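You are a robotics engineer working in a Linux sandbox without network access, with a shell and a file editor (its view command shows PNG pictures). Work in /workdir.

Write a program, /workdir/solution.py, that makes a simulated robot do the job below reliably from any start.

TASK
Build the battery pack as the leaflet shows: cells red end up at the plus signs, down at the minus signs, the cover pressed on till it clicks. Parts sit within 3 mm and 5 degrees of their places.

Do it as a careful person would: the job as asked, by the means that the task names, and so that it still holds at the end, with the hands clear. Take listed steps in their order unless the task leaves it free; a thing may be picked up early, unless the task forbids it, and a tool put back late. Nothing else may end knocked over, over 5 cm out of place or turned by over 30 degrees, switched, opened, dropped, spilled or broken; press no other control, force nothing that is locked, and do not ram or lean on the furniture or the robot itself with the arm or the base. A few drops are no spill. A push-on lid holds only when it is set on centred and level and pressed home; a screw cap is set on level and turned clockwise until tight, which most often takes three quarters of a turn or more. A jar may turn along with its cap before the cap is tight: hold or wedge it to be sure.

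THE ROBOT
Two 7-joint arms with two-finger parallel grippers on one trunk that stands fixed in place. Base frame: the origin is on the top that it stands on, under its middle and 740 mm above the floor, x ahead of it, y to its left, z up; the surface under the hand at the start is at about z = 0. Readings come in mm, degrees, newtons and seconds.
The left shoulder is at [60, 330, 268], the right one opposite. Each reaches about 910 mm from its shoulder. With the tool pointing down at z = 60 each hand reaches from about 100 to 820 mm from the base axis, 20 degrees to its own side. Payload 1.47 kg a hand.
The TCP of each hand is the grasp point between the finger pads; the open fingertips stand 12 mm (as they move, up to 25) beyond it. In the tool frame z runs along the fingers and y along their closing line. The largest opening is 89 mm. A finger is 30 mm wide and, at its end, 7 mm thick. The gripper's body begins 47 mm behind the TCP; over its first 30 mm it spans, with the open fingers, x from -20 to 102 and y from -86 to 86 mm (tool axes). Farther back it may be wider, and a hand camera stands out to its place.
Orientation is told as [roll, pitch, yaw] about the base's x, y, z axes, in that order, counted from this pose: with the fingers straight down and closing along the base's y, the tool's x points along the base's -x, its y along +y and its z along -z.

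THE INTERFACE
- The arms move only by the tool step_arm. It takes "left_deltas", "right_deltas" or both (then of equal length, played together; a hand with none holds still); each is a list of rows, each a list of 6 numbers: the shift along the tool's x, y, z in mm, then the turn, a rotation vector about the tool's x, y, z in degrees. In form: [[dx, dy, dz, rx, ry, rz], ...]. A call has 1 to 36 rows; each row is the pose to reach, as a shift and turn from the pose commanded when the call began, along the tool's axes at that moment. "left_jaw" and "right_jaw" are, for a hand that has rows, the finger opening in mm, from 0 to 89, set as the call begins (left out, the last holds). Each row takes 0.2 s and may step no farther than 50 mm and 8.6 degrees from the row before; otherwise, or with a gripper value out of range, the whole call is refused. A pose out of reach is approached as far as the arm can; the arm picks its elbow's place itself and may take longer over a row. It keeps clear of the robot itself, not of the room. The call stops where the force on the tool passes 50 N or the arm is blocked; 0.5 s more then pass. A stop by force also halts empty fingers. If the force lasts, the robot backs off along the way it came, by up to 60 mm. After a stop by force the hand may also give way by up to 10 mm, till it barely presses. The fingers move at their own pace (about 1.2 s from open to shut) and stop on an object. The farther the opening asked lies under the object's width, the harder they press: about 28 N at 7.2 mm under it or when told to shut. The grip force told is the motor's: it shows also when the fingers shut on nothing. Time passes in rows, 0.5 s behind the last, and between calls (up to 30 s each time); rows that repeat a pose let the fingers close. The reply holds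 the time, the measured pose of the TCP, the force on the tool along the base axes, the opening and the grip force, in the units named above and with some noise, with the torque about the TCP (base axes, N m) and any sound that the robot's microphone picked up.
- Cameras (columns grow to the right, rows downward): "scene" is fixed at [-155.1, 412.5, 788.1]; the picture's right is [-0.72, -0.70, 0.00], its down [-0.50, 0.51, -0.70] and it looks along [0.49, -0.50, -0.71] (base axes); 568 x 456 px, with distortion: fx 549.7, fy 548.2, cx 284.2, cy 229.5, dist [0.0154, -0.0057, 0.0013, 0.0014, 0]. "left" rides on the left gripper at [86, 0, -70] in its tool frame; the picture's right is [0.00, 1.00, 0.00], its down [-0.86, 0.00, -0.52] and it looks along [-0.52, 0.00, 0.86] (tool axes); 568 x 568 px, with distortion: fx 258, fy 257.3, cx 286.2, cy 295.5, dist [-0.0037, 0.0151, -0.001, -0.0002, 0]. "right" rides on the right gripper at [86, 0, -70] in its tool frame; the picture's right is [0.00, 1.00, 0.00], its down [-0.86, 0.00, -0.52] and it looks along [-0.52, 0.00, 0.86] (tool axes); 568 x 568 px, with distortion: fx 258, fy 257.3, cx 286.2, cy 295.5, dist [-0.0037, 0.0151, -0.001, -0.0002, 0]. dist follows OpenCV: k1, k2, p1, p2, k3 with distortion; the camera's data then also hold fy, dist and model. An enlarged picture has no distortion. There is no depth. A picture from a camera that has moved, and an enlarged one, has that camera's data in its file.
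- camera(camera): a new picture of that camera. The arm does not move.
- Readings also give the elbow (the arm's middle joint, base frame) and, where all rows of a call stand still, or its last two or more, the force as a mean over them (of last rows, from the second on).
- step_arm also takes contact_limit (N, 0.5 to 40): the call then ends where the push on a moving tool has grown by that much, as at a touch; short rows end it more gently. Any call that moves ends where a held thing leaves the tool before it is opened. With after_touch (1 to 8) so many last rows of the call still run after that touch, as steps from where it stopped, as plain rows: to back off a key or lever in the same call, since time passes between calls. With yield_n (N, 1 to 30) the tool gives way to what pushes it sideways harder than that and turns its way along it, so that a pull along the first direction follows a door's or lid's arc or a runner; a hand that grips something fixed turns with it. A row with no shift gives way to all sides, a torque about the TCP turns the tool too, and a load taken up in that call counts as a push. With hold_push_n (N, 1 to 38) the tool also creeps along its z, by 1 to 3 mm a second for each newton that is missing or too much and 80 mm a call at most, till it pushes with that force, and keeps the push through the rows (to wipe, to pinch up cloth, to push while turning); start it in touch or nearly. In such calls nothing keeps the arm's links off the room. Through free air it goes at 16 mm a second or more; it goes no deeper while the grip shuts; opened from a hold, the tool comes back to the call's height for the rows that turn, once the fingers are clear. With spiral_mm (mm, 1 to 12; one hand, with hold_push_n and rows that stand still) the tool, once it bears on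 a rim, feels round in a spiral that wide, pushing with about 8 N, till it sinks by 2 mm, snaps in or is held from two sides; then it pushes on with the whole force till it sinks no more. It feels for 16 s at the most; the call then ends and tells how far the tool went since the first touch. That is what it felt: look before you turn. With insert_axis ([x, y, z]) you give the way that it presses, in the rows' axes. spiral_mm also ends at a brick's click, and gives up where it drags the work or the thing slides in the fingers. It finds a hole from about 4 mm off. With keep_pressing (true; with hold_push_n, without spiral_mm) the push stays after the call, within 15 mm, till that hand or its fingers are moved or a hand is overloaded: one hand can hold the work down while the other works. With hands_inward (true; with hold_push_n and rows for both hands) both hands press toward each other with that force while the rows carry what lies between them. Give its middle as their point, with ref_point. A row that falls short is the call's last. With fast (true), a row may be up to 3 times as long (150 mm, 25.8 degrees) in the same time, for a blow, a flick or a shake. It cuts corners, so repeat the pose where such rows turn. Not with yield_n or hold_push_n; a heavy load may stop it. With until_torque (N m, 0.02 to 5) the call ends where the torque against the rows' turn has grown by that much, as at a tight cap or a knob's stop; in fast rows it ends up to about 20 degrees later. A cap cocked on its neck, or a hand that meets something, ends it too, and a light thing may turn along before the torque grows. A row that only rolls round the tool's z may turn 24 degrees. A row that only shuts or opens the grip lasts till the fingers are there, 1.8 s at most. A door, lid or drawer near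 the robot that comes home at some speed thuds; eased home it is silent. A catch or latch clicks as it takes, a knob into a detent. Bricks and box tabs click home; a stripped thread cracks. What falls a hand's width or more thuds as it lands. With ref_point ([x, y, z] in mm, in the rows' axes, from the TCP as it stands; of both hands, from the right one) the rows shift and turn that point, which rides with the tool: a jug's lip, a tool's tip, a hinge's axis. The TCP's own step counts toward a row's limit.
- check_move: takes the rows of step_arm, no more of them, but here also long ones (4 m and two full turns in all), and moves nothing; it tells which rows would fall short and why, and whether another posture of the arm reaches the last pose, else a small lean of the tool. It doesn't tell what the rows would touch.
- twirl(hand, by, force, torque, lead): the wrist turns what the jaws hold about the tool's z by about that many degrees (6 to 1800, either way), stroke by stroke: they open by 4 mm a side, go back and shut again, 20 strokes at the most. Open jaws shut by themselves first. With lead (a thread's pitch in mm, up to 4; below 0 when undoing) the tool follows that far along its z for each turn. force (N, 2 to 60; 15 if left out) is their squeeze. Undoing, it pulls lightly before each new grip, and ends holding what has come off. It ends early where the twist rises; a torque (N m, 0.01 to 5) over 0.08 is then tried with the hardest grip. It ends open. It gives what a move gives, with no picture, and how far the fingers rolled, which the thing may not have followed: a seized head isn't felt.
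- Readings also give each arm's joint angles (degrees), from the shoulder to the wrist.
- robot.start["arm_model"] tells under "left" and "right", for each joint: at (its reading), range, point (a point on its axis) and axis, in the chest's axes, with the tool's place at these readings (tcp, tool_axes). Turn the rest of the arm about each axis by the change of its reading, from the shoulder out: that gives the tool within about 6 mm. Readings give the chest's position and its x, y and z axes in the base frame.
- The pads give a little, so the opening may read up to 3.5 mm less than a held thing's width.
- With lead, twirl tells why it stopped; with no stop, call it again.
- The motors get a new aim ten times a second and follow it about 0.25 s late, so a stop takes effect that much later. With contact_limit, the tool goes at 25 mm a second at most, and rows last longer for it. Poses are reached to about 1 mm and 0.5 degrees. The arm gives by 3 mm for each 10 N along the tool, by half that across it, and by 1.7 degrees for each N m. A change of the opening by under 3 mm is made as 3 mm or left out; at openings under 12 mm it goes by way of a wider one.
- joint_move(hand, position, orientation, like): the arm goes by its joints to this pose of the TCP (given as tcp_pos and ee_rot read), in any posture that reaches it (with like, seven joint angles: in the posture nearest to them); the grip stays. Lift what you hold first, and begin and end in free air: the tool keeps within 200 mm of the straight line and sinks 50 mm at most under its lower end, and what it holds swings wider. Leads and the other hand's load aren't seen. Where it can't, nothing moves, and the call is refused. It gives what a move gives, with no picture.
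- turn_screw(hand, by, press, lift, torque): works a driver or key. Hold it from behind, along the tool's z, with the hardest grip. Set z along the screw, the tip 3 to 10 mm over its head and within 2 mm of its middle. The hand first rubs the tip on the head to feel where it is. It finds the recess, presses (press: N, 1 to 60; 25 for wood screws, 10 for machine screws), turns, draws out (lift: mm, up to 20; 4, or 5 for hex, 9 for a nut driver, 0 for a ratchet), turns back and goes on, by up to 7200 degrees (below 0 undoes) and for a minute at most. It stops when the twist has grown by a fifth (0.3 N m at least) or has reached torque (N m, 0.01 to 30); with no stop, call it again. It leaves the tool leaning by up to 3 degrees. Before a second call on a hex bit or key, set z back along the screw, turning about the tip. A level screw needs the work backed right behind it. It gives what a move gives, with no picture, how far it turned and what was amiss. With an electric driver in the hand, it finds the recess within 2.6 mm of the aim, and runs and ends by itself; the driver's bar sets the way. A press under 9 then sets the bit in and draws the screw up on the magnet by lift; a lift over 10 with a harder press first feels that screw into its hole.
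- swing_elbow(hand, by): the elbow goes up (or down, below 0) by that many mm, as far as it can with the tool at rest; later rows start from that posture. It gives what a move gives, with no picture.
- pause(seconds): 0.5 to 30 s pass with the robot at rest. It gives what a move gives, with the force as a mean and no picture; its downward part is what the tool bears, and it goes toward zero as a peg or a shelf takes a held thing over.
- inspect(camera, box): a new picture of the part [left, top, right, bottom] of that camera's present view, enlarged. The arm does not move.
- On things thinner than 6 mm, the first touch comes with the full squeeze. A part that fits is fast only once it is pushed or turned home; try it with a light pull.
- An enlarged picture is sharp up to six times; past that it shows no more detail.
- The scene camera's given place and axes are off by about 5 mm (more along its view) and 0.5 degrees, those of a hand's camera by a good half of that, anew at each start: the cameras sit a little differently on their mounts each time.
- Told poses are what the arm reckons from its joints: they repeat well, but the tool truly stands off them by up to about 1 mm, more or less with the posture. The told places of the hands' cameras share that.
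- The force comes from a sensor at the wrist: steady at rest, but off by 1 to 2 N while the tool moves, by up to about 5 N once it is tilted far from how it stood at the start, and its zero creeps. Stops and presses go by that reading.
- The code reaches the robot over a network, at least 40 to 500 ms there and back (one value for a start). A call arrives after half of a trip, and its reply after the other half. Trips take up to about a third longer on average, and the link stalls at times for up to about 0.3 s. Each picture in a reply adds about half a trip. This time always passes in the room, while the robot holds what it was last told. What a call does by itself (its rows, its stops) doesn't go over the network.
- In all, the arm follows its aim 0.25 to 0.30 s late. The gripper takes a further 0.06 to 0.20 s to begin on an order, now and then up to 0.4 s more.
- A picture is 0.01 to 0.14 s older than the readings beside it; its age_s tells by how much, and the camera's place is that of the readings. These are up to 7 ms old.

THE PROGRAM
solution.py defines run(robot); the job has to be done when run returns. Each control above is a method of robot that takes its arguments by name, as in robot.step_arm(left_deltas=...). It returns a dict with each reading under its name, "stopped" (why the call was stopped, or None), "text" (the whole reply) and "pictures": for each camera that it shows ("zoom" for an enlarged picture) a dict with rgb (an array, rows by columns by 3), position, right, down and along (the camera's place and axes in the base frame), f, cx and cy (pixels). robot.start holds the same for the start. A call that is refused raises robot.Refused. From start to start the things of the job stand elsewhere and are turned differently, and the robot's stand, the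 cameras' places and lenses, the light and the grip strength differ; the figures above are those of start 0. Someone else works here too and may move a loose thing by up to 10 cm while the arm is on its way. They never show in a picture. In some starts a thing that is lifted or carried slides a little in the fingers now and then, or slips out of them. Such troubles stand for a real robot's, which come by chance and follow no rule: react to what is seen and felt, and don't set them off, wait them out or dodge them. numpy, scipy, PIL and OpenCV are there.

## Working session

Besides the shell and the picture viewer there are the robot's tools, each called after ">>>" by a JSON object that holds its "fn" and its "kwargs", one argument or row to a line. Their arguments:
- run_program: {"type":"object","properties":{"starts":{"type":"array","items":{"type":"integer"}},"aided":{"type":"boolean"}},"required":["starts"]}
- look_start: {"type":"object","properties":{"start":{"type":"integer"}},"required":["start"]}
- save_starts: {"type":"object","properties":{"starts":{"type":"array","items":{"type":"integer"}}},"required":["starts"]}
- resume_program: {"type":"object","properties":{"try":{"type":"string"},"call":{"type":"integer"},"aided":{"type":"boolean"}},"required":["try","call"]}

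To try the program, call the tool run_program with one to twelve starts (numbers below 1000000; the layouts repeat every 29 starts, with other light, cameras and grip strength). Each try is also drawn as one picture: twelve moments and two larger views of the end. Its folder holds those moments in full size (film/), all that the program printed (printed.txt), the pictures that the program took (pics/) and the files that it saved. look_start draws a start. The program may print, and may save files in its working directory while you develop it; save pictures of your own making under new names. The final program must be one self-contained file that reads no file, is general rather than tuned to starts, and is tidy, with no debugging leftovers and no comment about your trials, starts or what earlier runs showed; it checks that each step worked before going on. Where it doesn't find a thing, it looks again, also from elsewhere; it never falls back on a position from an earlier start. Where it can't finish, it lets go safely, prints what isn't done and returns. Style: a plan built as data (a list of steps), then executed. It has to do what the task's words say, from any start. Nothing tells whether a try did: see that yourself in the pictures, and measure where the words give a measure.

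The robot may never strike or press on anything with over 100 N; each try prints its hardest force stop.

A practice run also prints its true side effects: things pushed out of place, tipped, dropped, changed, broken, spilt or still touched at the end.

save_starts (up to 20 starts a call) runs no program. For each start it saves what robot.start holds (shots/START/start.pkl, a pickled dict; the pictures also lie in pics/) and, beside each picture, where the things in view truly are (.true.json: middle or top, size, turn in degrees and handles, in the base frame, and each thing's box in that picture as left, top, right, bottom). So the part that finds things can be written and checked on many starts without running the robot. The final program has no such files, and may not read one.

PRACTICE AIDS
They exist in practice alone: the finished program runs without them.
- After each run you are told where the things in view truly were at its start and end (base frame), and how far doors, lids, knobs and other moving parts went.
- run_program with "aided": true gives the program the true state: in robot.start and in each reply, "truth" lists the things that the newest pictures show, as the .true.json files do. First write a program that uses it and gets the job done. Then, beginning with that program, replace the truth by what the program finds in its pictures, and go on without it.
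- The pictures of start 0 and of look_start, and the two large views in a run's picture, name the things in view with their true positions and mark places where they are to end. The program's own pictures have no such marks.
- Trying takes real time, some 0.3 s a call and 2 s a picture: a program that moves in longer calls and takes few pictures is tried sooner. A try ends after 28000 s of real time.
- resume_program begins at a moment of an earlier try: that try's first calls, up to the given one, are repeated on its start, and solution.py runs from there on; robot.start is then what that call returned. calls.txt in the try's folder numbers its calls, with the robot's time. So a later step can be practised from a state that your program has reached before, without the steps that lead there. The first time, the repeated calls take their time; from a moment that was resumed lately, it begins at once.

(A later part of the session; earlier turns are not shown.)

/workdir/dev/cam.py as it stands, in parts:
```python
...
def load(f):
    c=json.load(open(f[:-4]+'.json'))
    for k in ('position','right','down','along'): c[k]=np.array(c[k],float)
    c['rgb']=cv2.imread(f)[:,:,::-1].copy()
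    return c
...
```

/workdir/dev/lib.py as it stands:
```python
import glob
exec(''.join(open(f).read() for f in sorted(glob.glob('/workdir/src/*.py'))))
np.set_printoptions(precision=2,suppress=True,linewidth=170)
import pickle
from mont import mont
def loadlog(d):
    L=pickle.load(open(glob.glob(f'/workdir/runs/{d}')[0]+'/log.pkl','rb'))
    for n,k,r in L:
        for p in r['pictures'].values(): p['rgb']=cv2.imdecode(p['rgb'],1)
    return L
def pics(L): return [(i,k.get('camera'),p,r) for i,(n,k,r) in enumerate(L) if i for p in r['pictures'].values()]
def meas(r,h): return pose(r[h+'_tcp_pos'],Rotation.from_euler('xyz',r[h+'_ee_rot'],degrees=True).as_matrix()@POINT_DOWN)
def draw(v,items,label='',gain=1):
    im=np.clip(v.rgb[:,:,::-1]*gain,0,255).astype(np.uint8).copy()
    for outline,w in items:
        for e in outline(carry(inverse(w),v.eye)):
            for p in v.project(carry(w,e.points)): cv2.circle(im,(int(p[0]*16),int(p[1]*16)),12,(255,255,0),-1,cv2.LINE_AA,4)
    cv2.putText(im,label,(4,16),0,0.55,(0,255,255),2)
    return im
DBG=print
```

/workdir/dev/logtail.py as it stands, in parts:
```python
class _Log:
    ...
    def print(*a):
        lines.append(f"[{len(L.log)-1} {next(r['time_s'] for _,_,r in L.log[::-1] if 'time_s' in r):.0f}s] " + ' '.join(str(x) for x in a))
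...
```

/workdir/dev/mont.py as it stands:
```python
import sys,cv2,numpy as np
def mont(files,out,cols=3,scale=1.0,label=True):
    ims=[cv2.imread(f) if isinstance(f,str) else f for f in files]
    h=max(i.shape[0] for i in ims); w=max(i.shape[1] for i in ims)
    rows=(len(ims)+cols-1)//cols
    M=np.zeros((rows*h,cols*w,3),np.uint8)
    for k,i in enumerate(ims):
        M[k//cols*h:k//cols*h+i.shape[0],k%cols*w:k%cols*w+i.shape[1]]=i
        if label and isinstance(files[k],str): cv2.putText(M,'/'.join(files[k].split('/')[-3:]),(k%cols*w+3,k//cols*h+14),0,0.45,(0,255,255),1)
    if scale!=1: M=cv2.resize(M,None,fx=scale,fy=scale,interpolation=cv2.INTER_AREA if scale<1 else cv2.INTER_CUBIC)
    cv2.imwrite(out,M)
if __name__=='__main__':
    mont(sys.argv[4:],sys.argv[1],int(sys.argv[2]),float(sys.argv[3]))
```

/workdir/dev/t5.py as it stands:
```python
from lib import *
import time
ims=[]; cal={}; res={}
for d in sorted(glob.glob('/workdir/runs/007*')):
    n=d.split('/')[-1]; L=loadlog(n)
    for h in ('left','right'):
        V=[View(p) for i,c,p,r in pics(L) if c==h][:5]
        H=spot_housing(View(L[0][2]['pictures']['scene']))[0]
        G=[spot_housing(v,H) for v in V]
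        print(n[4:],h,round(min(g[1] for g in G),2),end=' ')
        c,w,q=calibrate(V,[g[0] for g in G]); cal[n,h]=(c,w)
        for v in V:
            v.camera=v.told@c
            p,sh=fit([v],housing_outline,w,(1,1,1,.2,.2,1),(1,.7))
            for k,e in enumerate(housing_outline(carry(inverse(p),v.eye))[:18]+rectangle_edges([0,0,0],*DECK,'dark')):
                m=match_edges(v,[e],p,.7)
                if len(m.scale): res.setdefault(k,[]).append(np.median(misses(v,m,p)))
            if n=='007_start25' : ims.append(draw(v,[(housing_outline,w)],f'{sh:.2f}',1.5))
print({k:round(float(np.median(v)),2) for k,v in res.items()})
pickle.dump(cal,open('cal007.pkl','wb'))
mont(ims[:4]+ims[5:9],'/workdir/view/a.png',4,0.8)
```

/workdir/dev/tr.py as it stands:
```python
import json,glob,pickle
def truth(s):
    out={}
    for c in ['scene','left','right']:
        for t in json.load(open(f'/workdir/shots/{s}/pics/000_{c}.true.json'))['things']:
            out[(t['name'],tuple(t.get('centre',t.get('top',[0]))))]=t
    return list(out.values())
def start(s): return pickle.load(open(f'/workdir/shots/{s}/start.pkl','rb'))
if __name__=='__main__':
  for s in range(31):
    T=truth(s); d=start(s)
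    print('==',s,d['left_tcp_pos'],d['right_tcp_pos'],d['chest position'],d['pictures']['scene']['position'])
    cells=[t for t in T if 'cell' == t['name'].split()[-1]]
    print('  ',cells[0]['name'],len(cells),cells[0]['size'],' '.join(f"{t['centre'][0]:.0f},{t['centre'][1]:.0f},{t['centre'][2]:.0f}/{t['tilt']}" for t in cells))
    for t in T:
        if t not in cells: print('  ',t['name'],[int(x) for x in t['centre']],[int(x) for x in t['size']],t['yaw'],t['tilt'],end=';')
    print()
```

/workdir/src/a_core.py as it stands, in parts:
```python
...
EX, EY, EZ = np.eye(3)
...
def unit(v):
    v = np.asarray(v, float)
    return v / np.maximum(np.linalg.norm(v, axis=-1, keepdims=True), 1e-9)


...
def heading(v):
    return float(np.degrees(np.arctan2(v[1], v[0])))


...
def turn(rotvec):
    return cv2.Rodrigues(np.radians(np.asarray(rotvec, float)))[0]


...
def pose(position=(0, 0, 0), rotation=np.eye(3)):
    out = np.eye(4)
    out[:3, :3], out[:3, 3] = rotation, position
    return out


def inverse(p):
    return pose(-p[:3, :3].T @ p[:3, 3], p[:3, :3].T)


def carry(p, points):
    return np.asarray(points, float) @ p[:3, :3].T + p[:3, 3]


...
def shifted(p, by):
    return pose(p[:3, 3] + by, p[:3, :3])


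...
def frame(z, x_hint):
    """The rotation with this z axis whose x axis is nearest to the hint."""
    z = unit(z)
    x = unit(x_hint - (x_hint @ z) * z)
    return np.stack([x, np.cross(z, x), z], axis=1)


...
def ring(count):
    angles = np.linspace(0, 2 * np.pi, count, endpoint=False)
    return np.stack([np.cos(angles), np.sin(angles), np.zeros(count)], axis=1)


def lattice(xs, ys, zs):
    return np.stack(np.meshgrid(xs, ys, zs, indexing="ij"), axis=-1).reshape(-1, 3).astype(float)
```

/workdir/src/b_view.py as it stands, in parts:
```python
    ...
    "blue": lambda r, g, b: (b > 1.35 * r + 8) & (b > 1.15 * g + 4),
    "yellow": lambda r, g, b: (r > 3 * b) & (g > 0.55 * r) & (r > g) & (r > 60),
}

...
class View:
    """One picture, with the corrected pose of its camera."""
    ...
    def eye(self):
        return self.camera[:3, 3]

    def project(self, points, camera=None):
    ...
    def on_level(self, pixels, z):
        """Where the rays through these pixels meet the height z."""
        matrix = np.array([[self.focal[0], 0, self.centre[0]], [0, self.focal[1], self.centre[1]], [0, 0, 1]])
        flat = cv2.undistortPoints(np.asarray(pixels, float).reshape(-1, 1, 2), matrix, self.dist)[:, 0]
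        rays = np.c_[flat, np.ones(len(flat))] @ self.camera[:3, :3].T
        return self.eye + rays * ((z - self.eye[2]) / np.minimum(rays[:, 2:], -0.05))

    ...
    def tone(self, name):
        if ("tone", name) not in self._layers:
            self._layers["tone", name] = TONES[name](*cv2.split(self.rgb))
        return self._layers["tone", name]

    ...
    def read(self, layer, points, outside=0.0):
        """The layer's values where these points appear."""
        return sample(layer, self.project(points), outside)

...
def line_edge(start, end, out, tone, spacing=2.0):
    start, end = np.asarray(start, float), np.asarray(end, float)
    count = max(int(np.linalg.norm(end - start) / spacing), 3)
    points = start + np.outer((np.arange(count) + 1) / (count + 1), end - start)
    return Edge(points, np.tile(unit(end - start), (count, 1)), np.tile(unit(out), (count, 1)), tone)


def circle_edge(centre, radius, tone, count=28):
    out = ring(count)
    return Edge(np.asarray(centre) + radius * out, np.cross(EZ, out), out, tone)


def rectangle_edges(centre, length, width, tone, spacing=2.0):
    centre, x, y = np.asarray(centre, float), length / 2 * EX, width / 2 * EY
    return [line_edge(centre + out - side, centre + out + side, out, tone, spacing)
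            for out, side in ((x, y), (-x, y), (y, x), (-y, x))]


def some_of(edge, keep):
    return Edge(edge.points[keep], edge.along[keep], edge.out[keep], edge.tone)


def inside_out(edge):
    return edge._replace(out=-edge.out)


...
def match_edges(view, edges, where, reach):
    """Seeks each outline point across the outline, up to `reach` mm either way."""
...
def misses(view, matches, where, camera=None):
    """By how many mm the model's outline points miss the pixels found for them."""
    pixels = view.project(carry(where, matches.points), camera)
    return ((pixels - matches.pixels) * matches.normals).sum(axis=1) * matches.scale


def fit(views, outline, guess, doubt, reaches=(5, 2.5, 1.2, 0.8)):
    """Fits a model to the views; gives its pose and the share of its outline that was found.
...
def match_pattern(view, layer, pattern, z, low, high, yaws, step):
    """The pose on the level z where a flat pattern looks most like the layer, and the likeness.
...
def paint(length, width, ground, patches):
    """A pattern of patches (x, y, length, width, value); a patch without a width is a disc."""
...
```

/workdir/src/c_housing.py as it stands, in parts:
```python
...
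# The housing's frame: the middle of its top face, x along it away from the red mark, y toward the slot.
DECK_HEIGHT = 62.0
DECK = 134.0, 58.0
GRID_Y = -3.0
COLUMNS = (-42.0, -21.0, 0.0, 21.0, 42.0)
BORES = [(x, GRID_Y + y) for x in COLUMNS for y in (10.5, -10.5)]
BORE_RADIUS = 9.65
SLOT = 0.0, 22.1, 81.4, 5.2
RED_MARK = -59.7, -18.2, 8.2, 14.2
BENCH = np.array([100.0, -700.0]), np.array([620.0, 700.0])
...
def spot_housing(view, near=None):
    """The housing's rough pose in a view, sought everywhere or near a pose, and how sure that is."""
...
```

View /workdir/view/a.png

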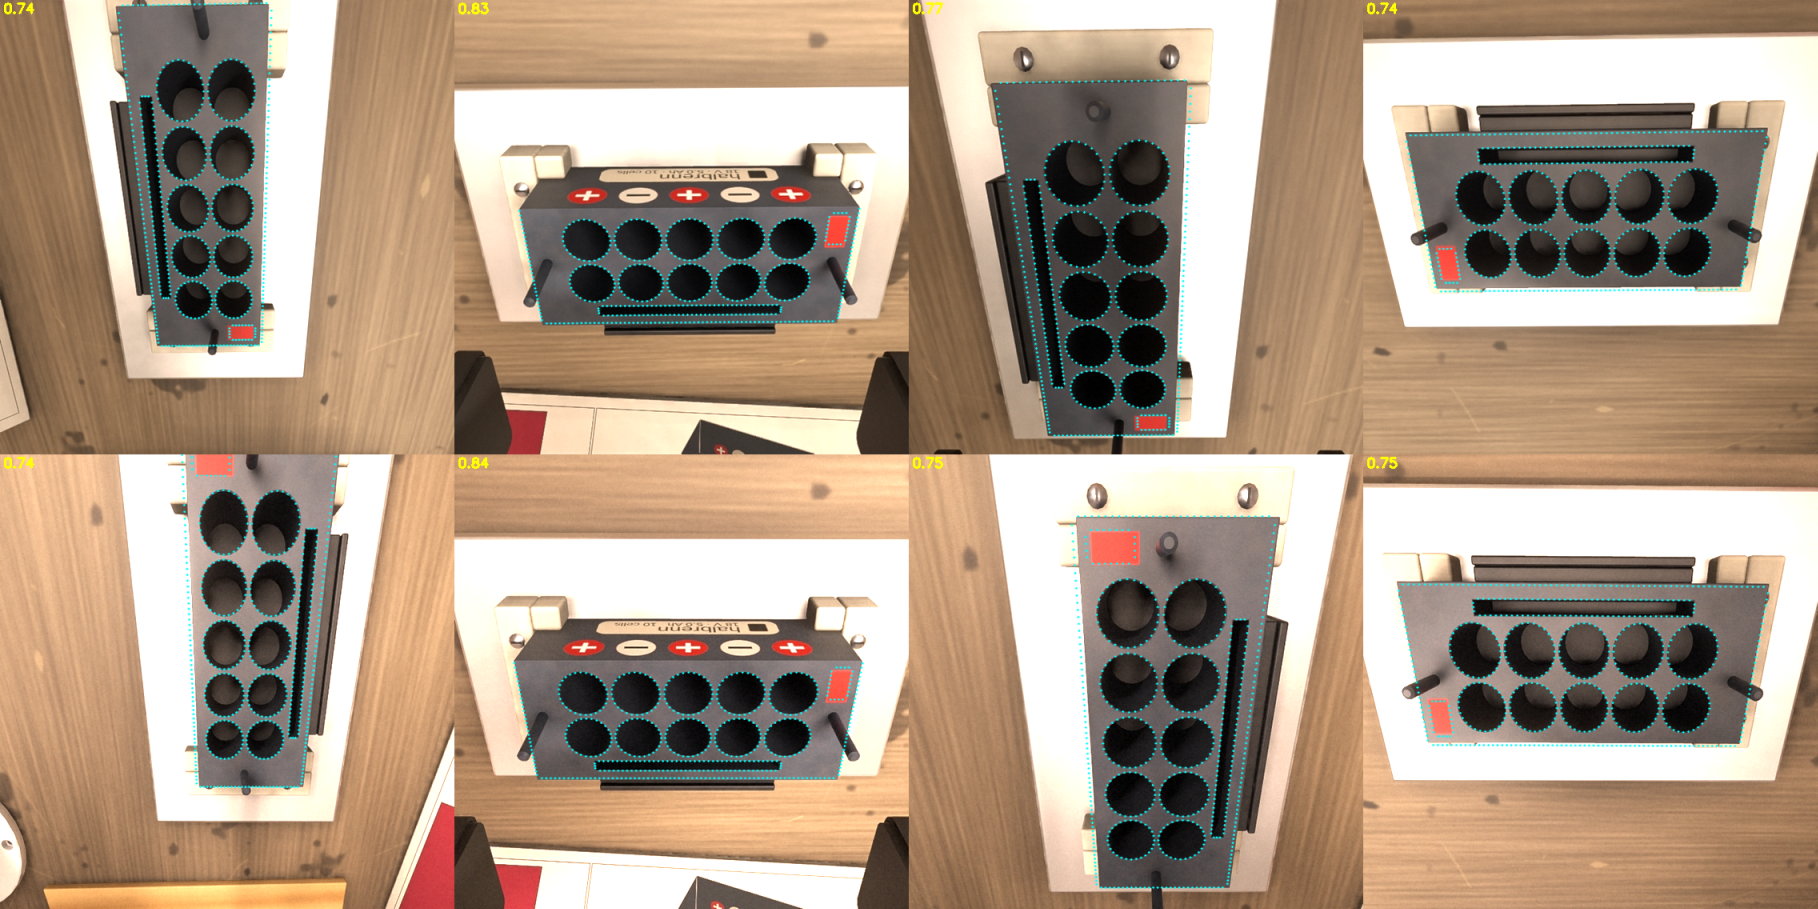

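```bash
cd /workdir/dev; cat > t6.py <<'E'
from lib import *
bores=lambda eye:[circle_edge([x, y, 0], 9.7, "dark") for x, y in BORES]
res={}; VV=[]
for d in sorted(glob.glob('/workdir/runs/007*')):
    n=d.split('/')[-1]; L=loadlog(n)
    H=spot_housing(View(L[0][2]['pictures']['scene']))[0]
    for h in ('left','right'):
        V=[View(p) for i,c,p,r in pics(L) if c==h][:5]
        G=[spot_housing(v,H) for v in V]; print([round(g[1],2) for g in G],end=' ')
        for v,(g,l) in zip(V,G):
            if l<.6: continue
            p,sh=fit([v],bores,g,(5,5,5,1,1,3),(3,2,1,.7)); VV.append((v,p))
            E=rectangle_edges([*SLOT[:2],0],*SLOT[2:],'dark')+rectangle_edges([*RED_MARK[:2],0],*RED_MARK[2:],'red')+rectangle_edges([0,0,0],*DECK,'dark')+bores(0)[:1]
            for k,e in enumerate(E):
                m=match_edges(v,[e],p,2)
                if len(m.scale): res.setdefault(k,[]).append(-np.median(misses(v,m,p)))
print({k:round(float(np.median(v)),2) for k,v in res.items()})
# depth of floors and pins
def scan(edgef,zs):
    out=[]
    for z in zs:
        t=0
        for v,p in VV[::2]:
            for e in edgef(z,carry(inverse(p),v.eye)):
                if len(e.points): t+=np.sum(np.clip(v.read(v.tone(e.tone),carry(p,e.points-.3*e.out))-v.read(v.tone(e.tone),carry(p,e.points+.3*e.out)),-8,8))
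        out.append(t)
    return zs[np.argmax(out)],np.round(np.array(out)/max(out),1)
def vis(e,eye,z,test):
    q=e.points+(eye-e.points)*(-z/(eye[2]-z)); return some_of(e,test(q))
print(scan(lambda z,eye:[vis(circle_edge([x,y,z],9.6,'light'),eye,z,lambda q:np.hypot(q[:,0]-x,q[:,1]-y)<8) for x,y in BORES],np.arange(-50,-36,.5)))
print(scan(lambda z,eye:[vis(e,eye,z,lambda q:(abs(q[:,1]-22.1)<2)&(abs(q[:,0])<39)) for e in rectangle_edges([0,22.1,z],81.2,5.2,'light',.5)[:2]],np.arange(-50,-20,1.)))
print(scan(lambda z,eye:[circle_edge([s*z,-3,28],2,'dark') for s in (1,-1)],np.arange(58,61,.25)))
ims=[]
for v,p in VV:
    if len(ims)<6 and abs(carry(inverse(p),v.eye)[1])>70:
        for s in (1,-1):
            u=v.project(carry(p,[s*59.5,-3,26])).astype(int)
            im=draw(v,[(lambda e:[circle_edge([s*59.5,-3,29],2,'dark',6)],p)],'',2)[u[1]-30:u[1]+30,u[0]-30:u[0]+30]
            ims.append(cv2.resize(im,None,fx=4,fy=4,interpolation=cv2.INTER_CUBIC))
mont(ims,'/workdir/view/a.png',6)
E
python3 t6.py
```

```text
[0.79, 0.91, 0.89, 0.91, 0.37] [0.77, 0.91, 0.78, 0.89, 0.31] [0.83, 0.93, 0.88, 0.89, 0.51] [0.57, 0.92, 0.85, 0.89, 0.23] [0.61, 0.93, 0.84, 0.82, 0.32] [0.59, 0.91, 0.86, 0.83, 0.26] [0.82, 0.9, 0.86, 0.81, 0.51] [0.57, 0.89, 0.85, 0.82, 0.27] [0.55, 0.9, 0.74, 0.8, 0.3] [0.78, 0.93, 0.79, 0.83, 0.49] [0.59, 0.93, 0.83, 0.86, 0.29] [0.54, 0.93, 0.77, 0.84, 0.26] {0: -0.02, 1: -0.06, 2: -0.07, 3: 0.04, 4: -0.09, 5: -0.26, 6: 1.03, 7: -1.35, 9: -0.07, 10: 1.09, 11: -1.07, 12: -0.01, 8: 0.04}
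(np.float64(-45.5), array([ 0.5,  0.6,  0.6,  0.7,  0.7,  0.8,  0.9,  0.9,  1. ,  1. ,  1. ,  0.9,  0.9,  0.8,  0.7,  0.6,  0.4,  0.3,  0.2,  0.1,  0. , -0. , -0. , -0.1, -0.1, -0.1, -0.1,
       -0.1], dtype=float32))
(np.float64(-37.0), array([ 0.2,  0.2,  0.2,  0.2,  0.2,  0.2,  0.2,  0.1,  0.1,  0.1,  0.3,  0.6,  0.9,  1. ,  0.9,  0.7,  0.5,  0.1, -0. , -0.1, -0. , -0. , -0. , -0.1, -0. , -0. ,  0. ,
       -0. , -0. , -0. ], dtype=float32))
(np.float64(60.0), array([ 0.3,  0.3,  0.2,  0.1,  0.2,  0.4,  0.8,  0.9,  1. ,  0.7,  0.2, -0. ], dtype=float32))
```

View /workdir/view/a.png

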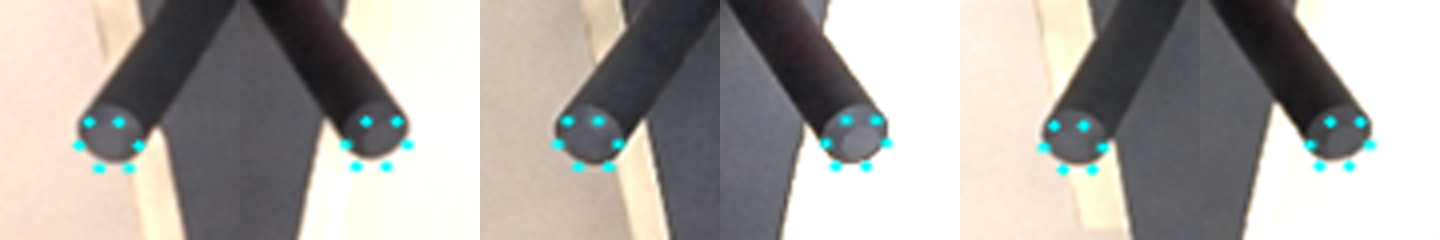

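```bash
cd /workdir/src; python3 - <<'E'
s=open('c_housing.py').read()
s=s.replace("DECK_HEIGHT = 62.0","DECK_HEIGHT = 63.0").replace("GRID_Y = -3.0","GRID_Y = -4.0").replace("9.65","9.7").replace("0.0, 22.1, 81.4, 5.2","0.0, 21.0, 81.3, 5.2").replace("-59.7, -18.2, 8.2, 14.2","-59.5, -18.0, 8.0, 14.0")
open('c_housing.py','w').write(s)
E
cd ../dev; sed -i 's/\[:5\]/[1:4]/' t5.py; python3 t5.py | cut -c1-130; python3 - <<'E'
from lib import *
ims=[]
for n in ('007_start16','007_start25'):
    P=pics(loadlog(n)); ims+=[P[k][2]['rgb'][:,:,::-1] for k in (5,7,13,15)]
mont(ims,'/workdir/view/a.png',4,0.85)
E
```

```text
start14 left 0.87 calib [-0.59 -2.16 -2.85 -0.07 -0.37  0.43] [295.11  99.3   63.  ] [ -0.03   0.2  -90.65] play [0.05 0.06 0.22 0
start14 right 0.81 calib [ 1.37  0.97 -0.55  0.02 -0.03 -0.44] [294.32  99.32  63.  ] [ -0.13   0.1  -89.75] play [0.02 0.03 0.11 
start16 left 0.91 calib [-1.47 -1.15 -1.07 -0.43 -0.53  0.2 ] [344.23  49.47  63.  ] [ -0.02   0.07 -90.31] play [0.06 0.06 0.13 0
start16 right 0.84 calib [-2.5  -2.06 -1.18 -0.2   0.29 -0.11] [344.8   50.77  63.  ] [ -0.03  -0.01 -89.88] play [0.03 0.03 0.01 
start22 left 0.85 calib [ 1.14  0.93  0.29 -0.3  -0.01  0.13] [ 345.67 -150.87   63.  ] [ -0.04   0.1  -89.82] play [0.03 0.04 0.0
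start22 right 0.83 calib [ 0.37 -0.79 -1.46 -0.    0.21 -0.15] [ 344.38 -149.81   63.  ] [ -0.13   0.12 -90.  ] play [0.1  0.16 0.
start25 left 0.82 calib [ 1.58 -0.48 -5.06 -0.12 -0.34 -0.04] [ 295.24 -199.51   62.99] [ -0.22   0.13 -89.69] play [0.04 0.06 0.1
start25 right 0.85 calib [ 0.5  -1.46 -1.47  0.05  0.24 -0.13] [ 295.69 -198.94   63.  ] [ -0.05   0.09 -89.96] play [0.1  0.09 0.
start3 left 0.75 calib [ 0.57  0.3   2.97 -0.23 -0.11  0.05] [346.21 -48.95  63.01] [  0.12  -0.   -90.49] play [0.1  0.1  0.05 0.
start3 right 0.82 calib [-1.96  2.83  0.21 -0.32  0.19  0.14] [345.9  -50.32  63.  ] [ -0.    -0.   -89.57] play [0.06 0.05 0.03 0
start7 left 0.83 calib [-2.01  1.03 -0.25 -0.01 -0.28 -0.11] [345.9   50.31  63.  ] [ -0.     0.14 -90.02] play [0.05 0.04 0.09 0.
start7 right 0.79 calib [-1.15 -1.73  0.23 -0.47 -0.08 -0.01] [344.65  49.61  63.  ] [ -0.09   0.12 -89.68] play [0.04 0.03 0.09 0
{0: 0.01, 1: -0.0, 2: 0.02, 3: 0.0, 4: 0.04, 5: 0.03, 6: 0.05, 7: 0.05, 8: 0.04, 9: 0.05, 10: 0.01, 11: 0.01, 12: 0.01, 13: 0.04, 
```

View /workdir/view/a.png

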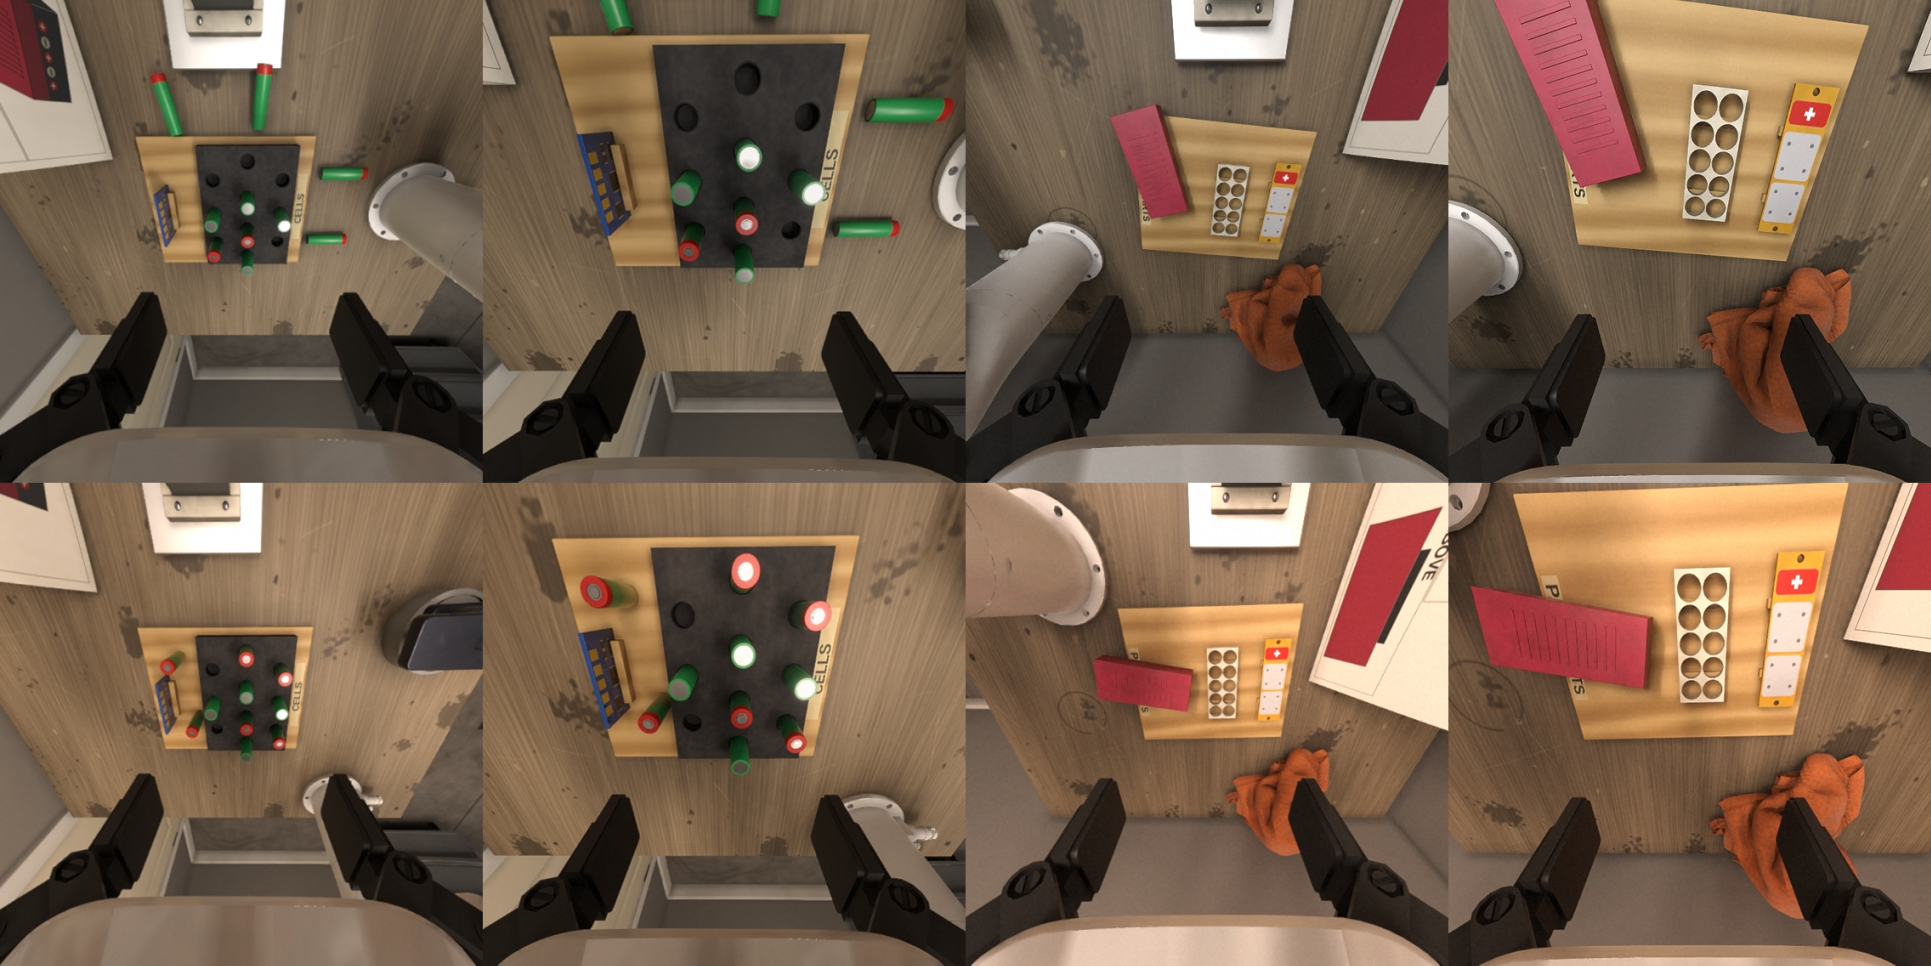

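```bash
cd /workdir/src; cat > d_parts.py <<'E'
# ---------------------------------------------------------------- the parts

# Each part's frame lies in its middle; once built in, its axes are the housing's.
# A cell's z points to its red end.
CELL_RADIUS, CELL_HALF, RED_BAND = 9.0, 32.5, 9.0


def cell_outline(eye):
    toward = unit(eye * [1, 1, 0])
    cosine = min(CELL_RADIUS / max(np.hypot(*eye[:2]), 1e-3), 1.0)
    shoulder = CELL_HALF - 0.5
    band = CELL_HALF - RED_BAND
    edges = []
    for z, tone, disc in ((shoulder, "red", 5.0), (-CELL_HALF, "green", 7.3)):
        rim = circle_edge([0, 0, z], CELL_RADIUS, tone, 40)
        near = rim.out @ toward > cosine
        if eye[2] / z > 1:
            edges += [some_of(rim, ~near), inside_out(circle_edge([0, 0, z], disc, tone, 12))]
        else:
            edges.append(some_of(rim._replace(out=np.tile(np.sign(z) * EZ, (40, 1))), near))
    if cosine < 0.5:
        seam = circle_edge([0, 0, band], CELL_RADIUS, "red", 24)
        edges.append(some_of(seam._replace(out=np.tile(-EZ, (24, 1))), seam.out @ toward > cosine + 0.2))
        for side in (1, -1):
            out = cosine * toward + side * np.sqrt(1 - cosine ** 2) * np.cross(EZ, toward)
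            edges += [line_edge(CELL_RADIUS * out + low * EZ, CELL_RADIUS * out + high * EZ, out, tone)
                      for low, high, tone in ((-CELL_HALF, band, "green"), (band, shoulder, "red"))]
    return edges


def box_outline(size, tone, eye):
    """The edges of a box that have one face in view and one hidden."""
    half, edges = np.array(size) / 2, []
    faces = [sign * axis for axis in np.eye(3) for sign in (1, -1)]
    for seen, hidden in itertools.permutations(faces, 2):
        if seen @ hidden == 0 and (eye - half * seen) @ seen > 0 >= (eye - half * hidden) @ hidden:
            middle, along = half * (seen + hidden), half * np.cross(seen, hidden)
            edges.append(line_edge(middle - along, middle + along, seen + hidden, tone))
    return edges


def spacer_outline(eye):
    holes = [inside_out(circle_edge([x, y - GRID_Y, 4.5], 9.8, "white")) for x, y in BORES]
    return holes + rectangle_edges([0, 0, 4.5], *SPACER.size[:2], "white")


PLATE_PADS = (-10.5, 0, 39.8, 33.0), (31.5, 0, 39.8, 33.0)
PLATE_PLUS = -44.0, 0, 17.3, 33.0


def plate_outline(eye):
    edges = box_outline(PLATE.size, "yellow", eye)
    for (x, y, length, width), tone in zip((*PLATE_PADS, PLATE_PLUS), ("white", "white", "red")):
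        edges += rectangle_edges([x, y, 2], length, width, tone)
    return edges


def cell_likeness(view, centres, axes, sunk):
    """How well the colours fit cells at these places, 0 to 1; `sunk` mm of the lower end may be hidden."""
    red, green = view.mask("red"), view.mask("green")
    plain = 1 - np.maximum(red, green)
    sight = view.eye - centres
    rise = (sight * axes).sum(axis=1, keepdims=True)
    toward = unit(sight - rise * axes)
    basis = np.stack([toward, np.cross(axes, toward), axes], axis=1)

    def share(layer, points):
        return view.read(layer, centres[:, None] + np.asarray(points, float) @ basis).mean(axis=1)

    def flank(zs):
        return [[CELL_RADIUS * np.cos(a), CELL_RADIUS * np.sin(a), z] for a in (-0.8, 0, 0.8) for z in zs]

    if not sunk:
        ends = [[0, 0, 41], [0, 0, -41]] * 2
        shares = [share(green, flank(range(-27, 21, 8))), share(red, flank([27.5])),
                  share(plain, np.r_[lattice([0], [-12, 12], range(-27, 28, 18)), ends])]
    else:
        up = np.sign(axes[0, 2])
        halo = 12 * ring(12)[3:10] + up * CELL_HALF * EZ
        top = share(red, np.r_[7.3 * ring(10) + CELL_HALF * EZ, flank([28])]) if up > 0 else (
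            share(green, np.r_[8.3 * ring(10) - CELL_HALF * EZ, flank([-29, -27, -25])]))
        shares = [share(green, flank(up * np.linspace(sunk - 29, 18, 4))), top,
                  share(plain, np.r_[lattice([0], [-12, 12], [0, 15 * up]), halo]),
                  share(plain, (1.0 if up > 0 else 4.0) * ring(6) + up * CELL_HALF * EZ) ** 0.5 * 0.8 + 0.2]
        if up > 0:
            shares[-1] = 0.75 + 0.25 * shares[-1]
    return np.prod(shares, axis=0)


def spot_cells(view):
    """Rough poses of the cells in a view, standing or lying, the clearest first."""
    def seeds(mask, z):
        rows, columns = np.nonzero(mask[::2, ::2] if view.focal[0] > 600 else mask)
        if not len(rows):
            return np.zeros((0, 3))
        points = view.on_level(np.c_[columns, rows] * (2 if view.focal[0] > 600 else 1), z)
        points = np.unique(np.round(points / 1.5), axis=0) * 1.5
        return np.c_[points[:, :2], np.full(len(points), z)][on_bench(points)]

    per_mm = view.focal[0] / max(view.eye[2] - 40, 50)
    near_green = ndimage.distance_transform_edt(view.mask("green") == 0) < 14 * per_mm
    near_red = ndimage.distance_transform_edt(view.mask("red") == 0) < 7 * per_mm
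    guesses = []
    for top in (65.0, 75.0):
        guesses.append((seeds(near_red & near_green, top) - CELL_HALF * EZ, EZ, 18))
        guesses.append((seeds(near_green & (view.mask("green") == 0), top) - CELL_HALF * EZ, -EZ, 18))
    for height, slope in ((9.0, 0.0), (18.0, 0.0), (38.0, 0.0), (23.0, 0.24), (10.0, -0.24)):
        bands = seeds(near_green & (view.mask("red") > 0), height)
        for way in ring(60):
            axis = unit(way + slope * EZ)
            likely = view.read(view.mask("green"), bands - 28 * axis) * view.read(view.mask("green"), bands - 50 * axis)
            guesses.append((bands[likely > 0.5] - 28 * axis, axis, 0))
    found = []
    for centres, axis, sunk in guesses:
        if len(centres):
            likeness = cell_likeness(view, centres, np.tile(axis, (len(centres), 1)), sunk)
            found += [(likeness[k], centres[k], axis) for k in np.nonzero(likeness > 0.3)[0]]
    cells, claimed = [], np.zeros(view.rgb.shape[:2], np.float32)
    for _, centre, axis in sorted(found, key=lambda entry: -entry[0]):
        if view.read(claimed, centre + np.outer([-25, -10, 10, 25], axis)).mean() < 0.5:
            cells.append(pose(centre, frame(axis, np.array([0.6, 0.0, 0.8]))))
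            corners = np.concatenate([CELL_RADIUS * ring(12) + z * EZ for z in (-CELL_HALF, CELL_HALF)])
            cv2.fillConvexPoly(claimed, cv2.convexHull(view.project(carry(cells[-1], corners)).astype(np.int32)), 1)
    return cells


def spot_boxes(view, size, colour, rests):
    """Rough poses of boxes of one colour, from the shapes of its blobs; `rests` are (rotation, height)."""
    ways = ring(24)[:, :2]
    corners = lattice(*[(-s / 2, s / 2) for s in size])
    mask = cv2.morphologyEx(view.mask(colour).astype(np.uint8), cv2.MORPH_CLOSE, np.ones((7, 7), np.uint8))
    found = []
    for contour in cv2.findContours(mask, cv2.RETR_EXTERNAL, cv2.CHAIN_APPROX_SIMPLE)[0]:
        hull = cv2.convexHull(contour)[:, 0].astype(float)
        spread = view.on_level(hull, rests[0][1])
        if np.linalg.norm(np.ptp(spread, axis=0)) < 0.6 * size[0] or not on_bench(spread.mean(axis=0)):
            continue
        extent = (hull @ ways.T).max(axis=0) + 0.5
        middle = 2 * (extent @ ways) / len(ways)
        trials = []
        for rest, height in rests:
            rotations = np.array([turn(yaw * EZ) @ rest for yaw in range(-180, 0, 3)])
            pixels = np.tile(middle, (len(rotations), 1))
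            for _ in range(3):
                centres = view.on_level(pixels, height)
                gaps = extent - (view.project(centres[:, None] + corners @ rotations.transpose(0, 2, 1)) @ ways.T).max(axis=1)
                pixels = pixels + 2 * (gaps @ ways) / len(ways)
            errors = np.abs(gaps).mean(axis=1) * carry(inverse(view.camera), centres)[:, 2] / view.focal[0]
            best = np.argmin(errors)
            trials.append((errors[best], pose(centres[best], rotations[best])))
        found += sorted(trials, key=lambda entry: entry[0])[:2]
    return [where for error, where in sorted(found, key=lambda entry: entry[0]) if error < 6]


def spot_flat(view, pattern, thickness, yaws):
    """Rough poses of a flat part, from the pattern on its top."""
    found = []
    for foot in (17.0, 5.0):
        rough, _ = match_pattern(view, view.tone("white"), pattern, foot + thickness, *BENCH, yaws, 3)
        where, likeness = match_pattern(view, view.tone("white"), pattern, foot + thickness, rough[:2, 3] - 90,
                                        rough[:2, 3] + 90, heading(rough[:, 0]) + np.arange(-4, 5, 2), 1.5)
        if likeness > 0.45:
            found.append((likeness, shifted(where, -thickness / 2 * EZ)))
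    return [where for _, where in sorted(found, key=lambda entry: -entry[0])]


def spot_board(view):
    flat = turn(90 * EX)
    return spot_boxes(view, BOARD.size, "blue", [(np.eye(3), 36.5), (np.eye(3), 27.5), (flat, 2), (flat, 13), (flat, 31)])


def spot_spacer(view):
    pattern = paint(118, 52, 0, [(0, 0, *SPACER.size[:2], 1)] + [(x, y - GRID_Y, 18.6, None, 0) for x, y in BORES])
    return spot_flat(view, pattern, SPACER.size[2], range(-180, 0, 6))


def spot_plate(view):
    cross = [(PLATE_PLUS[0], 0, 9, 3, 1), (PLATE_PLUS[0], 0, 3, 9, 1)]
    pattern = paint(134, 42, 0.3, [(0, 0, *PLATE.size[:2], 0)] + [(*pad, 1) for pad in PLATE_PADS] + cross)
    return spot_flat(view, pattern, PLATE.size[2], range(0, 360, 6))


def spot_cover(view):
    return spot_boxes(view, COVER.size, "crimson", [(np.eye(3), 25.5), (np.eye(3), 16.5)])


def on_bench(points):
    return ((points[..., :2] > BENCH[0]) & (points[..., :2] < BENCH[1])).all(axis=-1)


Part = namedtuple("Part", "name size outline spot")
CELL = Part("cell", (2 * CELL_RADIUS, 2 * CELL_RADIUS, 2 * CELL_HALF), cell_outline, spot_cells)
BOARD = Part("circuit board", (80.0, 4.0, 55.0), lambda eye: box_outline(BOARD.size, "blue", eye), spot_board)
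SPACER = Part("spacer", (110.0, 44.0, 9.0), spacer_outline, spot_spacer)
PLATE = Part("contact plate", (128.0, 36.0, 4.0), plate_outline, spot_plate)
COVER = Part("cover", (134.0, 58.0, 33.0), lambda eye: box_outline(COVER.size, "red", eye), spot_cover)


E
python3 - <<'E'
s=open('b_view.py').read()
s=s.replace('''    "yellow": lambda r, g, b: (r > 3 * b) & (g > 0.55 * r) & (r > g) & (r > 60),
''','''    "crimson": lambda r, g, b: (r > 1.55 * g + 6) & (b > 0.8 * g),
''')
open('b_view.py','w').write(s)
E
cd ../dev; cat > t7.py <<'E'
from lib import *
from tr import truth
import time
cal=pickle.load(open('cal007.pkl','rb')); ims=[]; res={}
names={'cell':'green cell','circuit board':'blue circuit board','spacer':'white cell spacer','contact plate':'yellow contact plate','cover':'red pack cover'}
for d in sorted(glob.glob('/workdir/runs/007*')):
    n=d.split('/')[-1]; P=pics(loadlog(n)); T=truth(int(n[9:]))
    for k in (5,7,13,15):
        if k>=len(P): continue
        h=P[k][1]; v=View(P[k][2],cal[n,h][0]); items=[]
        for part in ((CELL,BOARD) if h=='left' else (SPACER,PLATE,COVER)):
            t=time.time(); G=part.spot(v); o=f'{n[9:]} {k} {part.name[-6:]} {time.time()-t:.1f}s'
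            C=np.array([t['centre'] for t in T if t['name']==names[part.name]])
            for g in G:
                up=abs(g[2,2])>.9
                w,sh=fit([v],part.outline,g,(5,5,5,.5,.5,5) if up else (5,5,5,8,8,8),(3,2,1,.7))
                i=np.argmin(np.linalg.norm(C-w[:3,3],axis=1))
                o+=f' |{np.linalg.norm(C[i]-g[:3,3]):.0f}>{np.linalg.norm(C[i]-w[:3,3]):.1f} {sh:.2f}'
                items.append((part.outline,w))
                if part in(SPACER,PLATE) and k==15 and sh>.5:
                    E=part.outline(carry(inverse(w),v.eye))[-12:]
                    for j,e in enumerate(E):
                        m=match_edges(v,[e],w,1.5)
                        if len(m.scale): res.setdefault((part.name[-5:],j),[]).append(-np.median(misses(v,m,w)))
            print(o)
        if n[9:] in('16','25'): ims.append(draw(v,items))
print({k:round(float(np.median(v)),2) for k,v in res.items()})
mont(ims,'/workdir/view/a.png',4,.85)
E
python3 t7.py
```

```text
14 5 cell 0.2s |2>1.1 0.60 |7>8.1 0.82 |2>3.6 0.68 |14>15.9 0.64 |2>2.4 0.55 |14>11.5 0.66 |28>31.5 0.14 |12>9.4 0.56 |12>9.9 0.48 |29>29.2 0.00 |14>13.3 0.62 |45>45.0 0.02
14 5  board 0.0s
14 7 cell 0.2s |2>5.6 0.67 |2>1.1 0.62 |2>2.3 0.61 |12>10.8 0.48 |13>5.7 0.64 |12>0.5 0.71 |12>9.7 0.31
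14 7  board 0.0s
14 13 spacer 0.2s |2>2.5 0.95 |13>1.2 0.92
14 13  plate 0.3s |1>3.0 0.69 |13>1.4 0.69
14 13 cover 0.0s |12>8.2 0.78 |4>4.4 0.91
16 5 cell 0.3s |5>6.6 0.87 |3>5.8 0.90 |8>9.1 0.58 |2>1.3 0.81 |2>1.4 0.60 |2>4.2 0.62 |14>15.1 0.72 |13>11.8 0.67 |14>10.0 0.68 |27>27.1 0.00 |12>10.0 0.53 |39>38.1 0.12 |29>28.3 0.13 |40>39.6 0.00
16 5  board 0.0s
16 7 cell 0.2s |13>10.4 0.69 |2>4.6 0.66 |9>5.3 0.49 |6>5.6 0.70 |2>3.3 0.65 |2>2.3 0.66 |12>11.1 0.49 |12>5.1 0.48
16 7  board 0.0s
16 13 spacer 0.2s |1>1.6 0.97 |13>0.5 0.97
16 13  plate 0.3s |1>2.4 0.70 |14>0.9 0.70
16 13 cover 0.0s |1>3.8 0.91 |10>7.4 0.79
16 15 spacer 0.2s |1>0.7 1.00 |24>20.9 0.77
16 15  plate 0.3s |2>2.6 0.82 |13>1.7 0.84
16 15 cover 0.0s
22 5 cell 0.3s |5>2.7 0.70 |3>3.5 0.75 |12>11.2 0.40 |2>1.4 0.65 |2>2.7 0.69 |14>13.7 0.61 |14>10.8 0.67 |12>8.8 0.54 |28>27.6 0.00 |33>34.6 0.18 |34>34.4 0.00 |46>46.3 0.10 |28>27.0 0.11
22 5  board 0.0s
22 7 cell 0.1s |12>8.0 0.42 |2>1.8 0.66 |13>10.0 0.68 |12>6.6 0.65 |2>2.6 0.75 |12>2.7 0.71 |12>13.4 0.48
22 7  board 0.0s
22 13 spacer 0.2s |1>2.3 0.98 |13>2.4 0.91
22 13  plate 0.3s |1>3.1 0.70 |14>0.9 0.68
22 13 cover 0.0s |11>4.8 1.00 |2>4.6 1.00
22 15 spacer 0.2s |1>1.3 1.00 |24>21.2 0.77
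22 15  plate 0.3s |1>1.3 0.81 |14>0.8 0.74
22 15 cover 0.0s |1>2.1 0.99 |10>4.8 0.87
25 5 cell 0.2s |2>1.4 0.61 |2>3.3 0.62 |13>12.5 0.68 |2>3.2 0.69 |14>12.1 0.74 |12>8.7 0.53 |30>31.4 0.35
25 5  board 0.0s
25 7 cell 0.2s |14>12.2 0.70 |12>8.6 0.40 |14>10.3 0.50 |2>3.6 0.73 |12>8.6 0.59 |12>4.3 0.71 |11>12.5 0.58
25 7  board 0.0s
25 13 spacer 0.2s |1>1.9 0.94 |13>0.8 0.93
25 13  plate 0.3s |1>2.8 0.71 |13>1.0 0.69
25 13 cover 0.0s |12>2.9 1.00 |3>2.6 1.00 |317>322.1 0.37 |323>325.1 0.38
25 15 spacer 0.2s |1>0.6 1.00 |13>0.6 1.00
25 15  plate 0.3s |1>2.8 0.78 |27>26.8 0.24
25 15 cover 0.0s |3>3.7 0.73 |12>9.1 0.75
3 5 cell 0.2s |7>10.8 0.56 |3>3.2 0.64 |4>3.5 0.61 |14>13.6 0.66 |14>11.5 0.63 |12>8.8 0.52 |44>43.1 0.08
3 5  board 0.0s
3 7 cell 0.1s |2>3.4 0.68 |3>3.1 0.66 |2>2.8 0.71 |12>5.5 0.64 |11>12.8 0.51 |3>4.6 0.36
3 7  board 0.0s
3 13 spacer 0.2s |2>1.6 1.00 |14>1.4 0.99
3 13  plate 0.3s |2>3.1 0.71 |14>1.4 0.70
3 13 cover 0.0s |12>4.6 1.00 |4>3.3 1.00 |296>295.4 0.27 |302>297.8 0.37
3 15 spacer 0.2s |2>0.7 1.00 |13>0.6 1.00
3 15  plate 0.3s |1>2.8 0.84 |14>1.1 0.82
3 15 cover 0.0s |2>2.2 1.00 |11>2.6 0.91
7 5 cell 0.3s |10>8.9 0.56 |2>3.2 0.80 |3>3.0 0.66 |2>2.2 0.64 |3>5.9 0.71 |14>10.5 0.64 |2>3.4 0.69 |3>2.2 0.65 |36>36.8 0.14 |22>22.2 0.00 |20>20.3 0.10
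7 5  board 0.0s
7 7 cell 0.2s |11>8.6 0.52 |13>9.0 0.43 |14>10.6 0.72 |2>1.4 0.66 |3>1.7 0.75 |12>6.0 0.70 |12>1.7 0.71
7 7  board 0.0s
7 13 spacer 0.2s |1>1.1 0.99 |14>1.2 0.97
7 13  plate 0.4s |1>3.5 0.72 |13>0.8 0.70
7 13 cover 0.0s |3>2.6 1.00 |11>2.8 1.00 |302>301.2 0.34 |296>297.2 0.09
7 15 spacer 0.2s |1>1.1 1.00 |13>1.1 1.00
7 15  plate 0.4s |1>1.5 0.83 |28>21.7 0.50
7 15 cover 0.0s
{('pacer', 0): 0.08, ('pacer', 1): 0.07, ('pacer', 2): 0.08, ('pacer', 3): 0.07, ('pacer', 4): 0.08, ('pacer', 5): 0.07, ('pacer', 6): 0.07, ('pacer', 7): 0.08, ('pacer', 8): -0.02, ('pacer', 9): -0.05, ('pacer', 10): 0.11, ('pacer', 11): 0.12, ('plate', 0): -0.19, ('plate', 1): 0.02, ('plate', 2): 0.16, ('plate', 3): 0.49, ('plate', 4): 0.69, ('plate', 5): -0.82, ('plate', 6): 0.35, ('plate', 7): 0.08, ('plate', 8): -0.71, ('plate', 9): 0.05, ('plate', 10): -0.14, ('plate', 11): -0.18}
```

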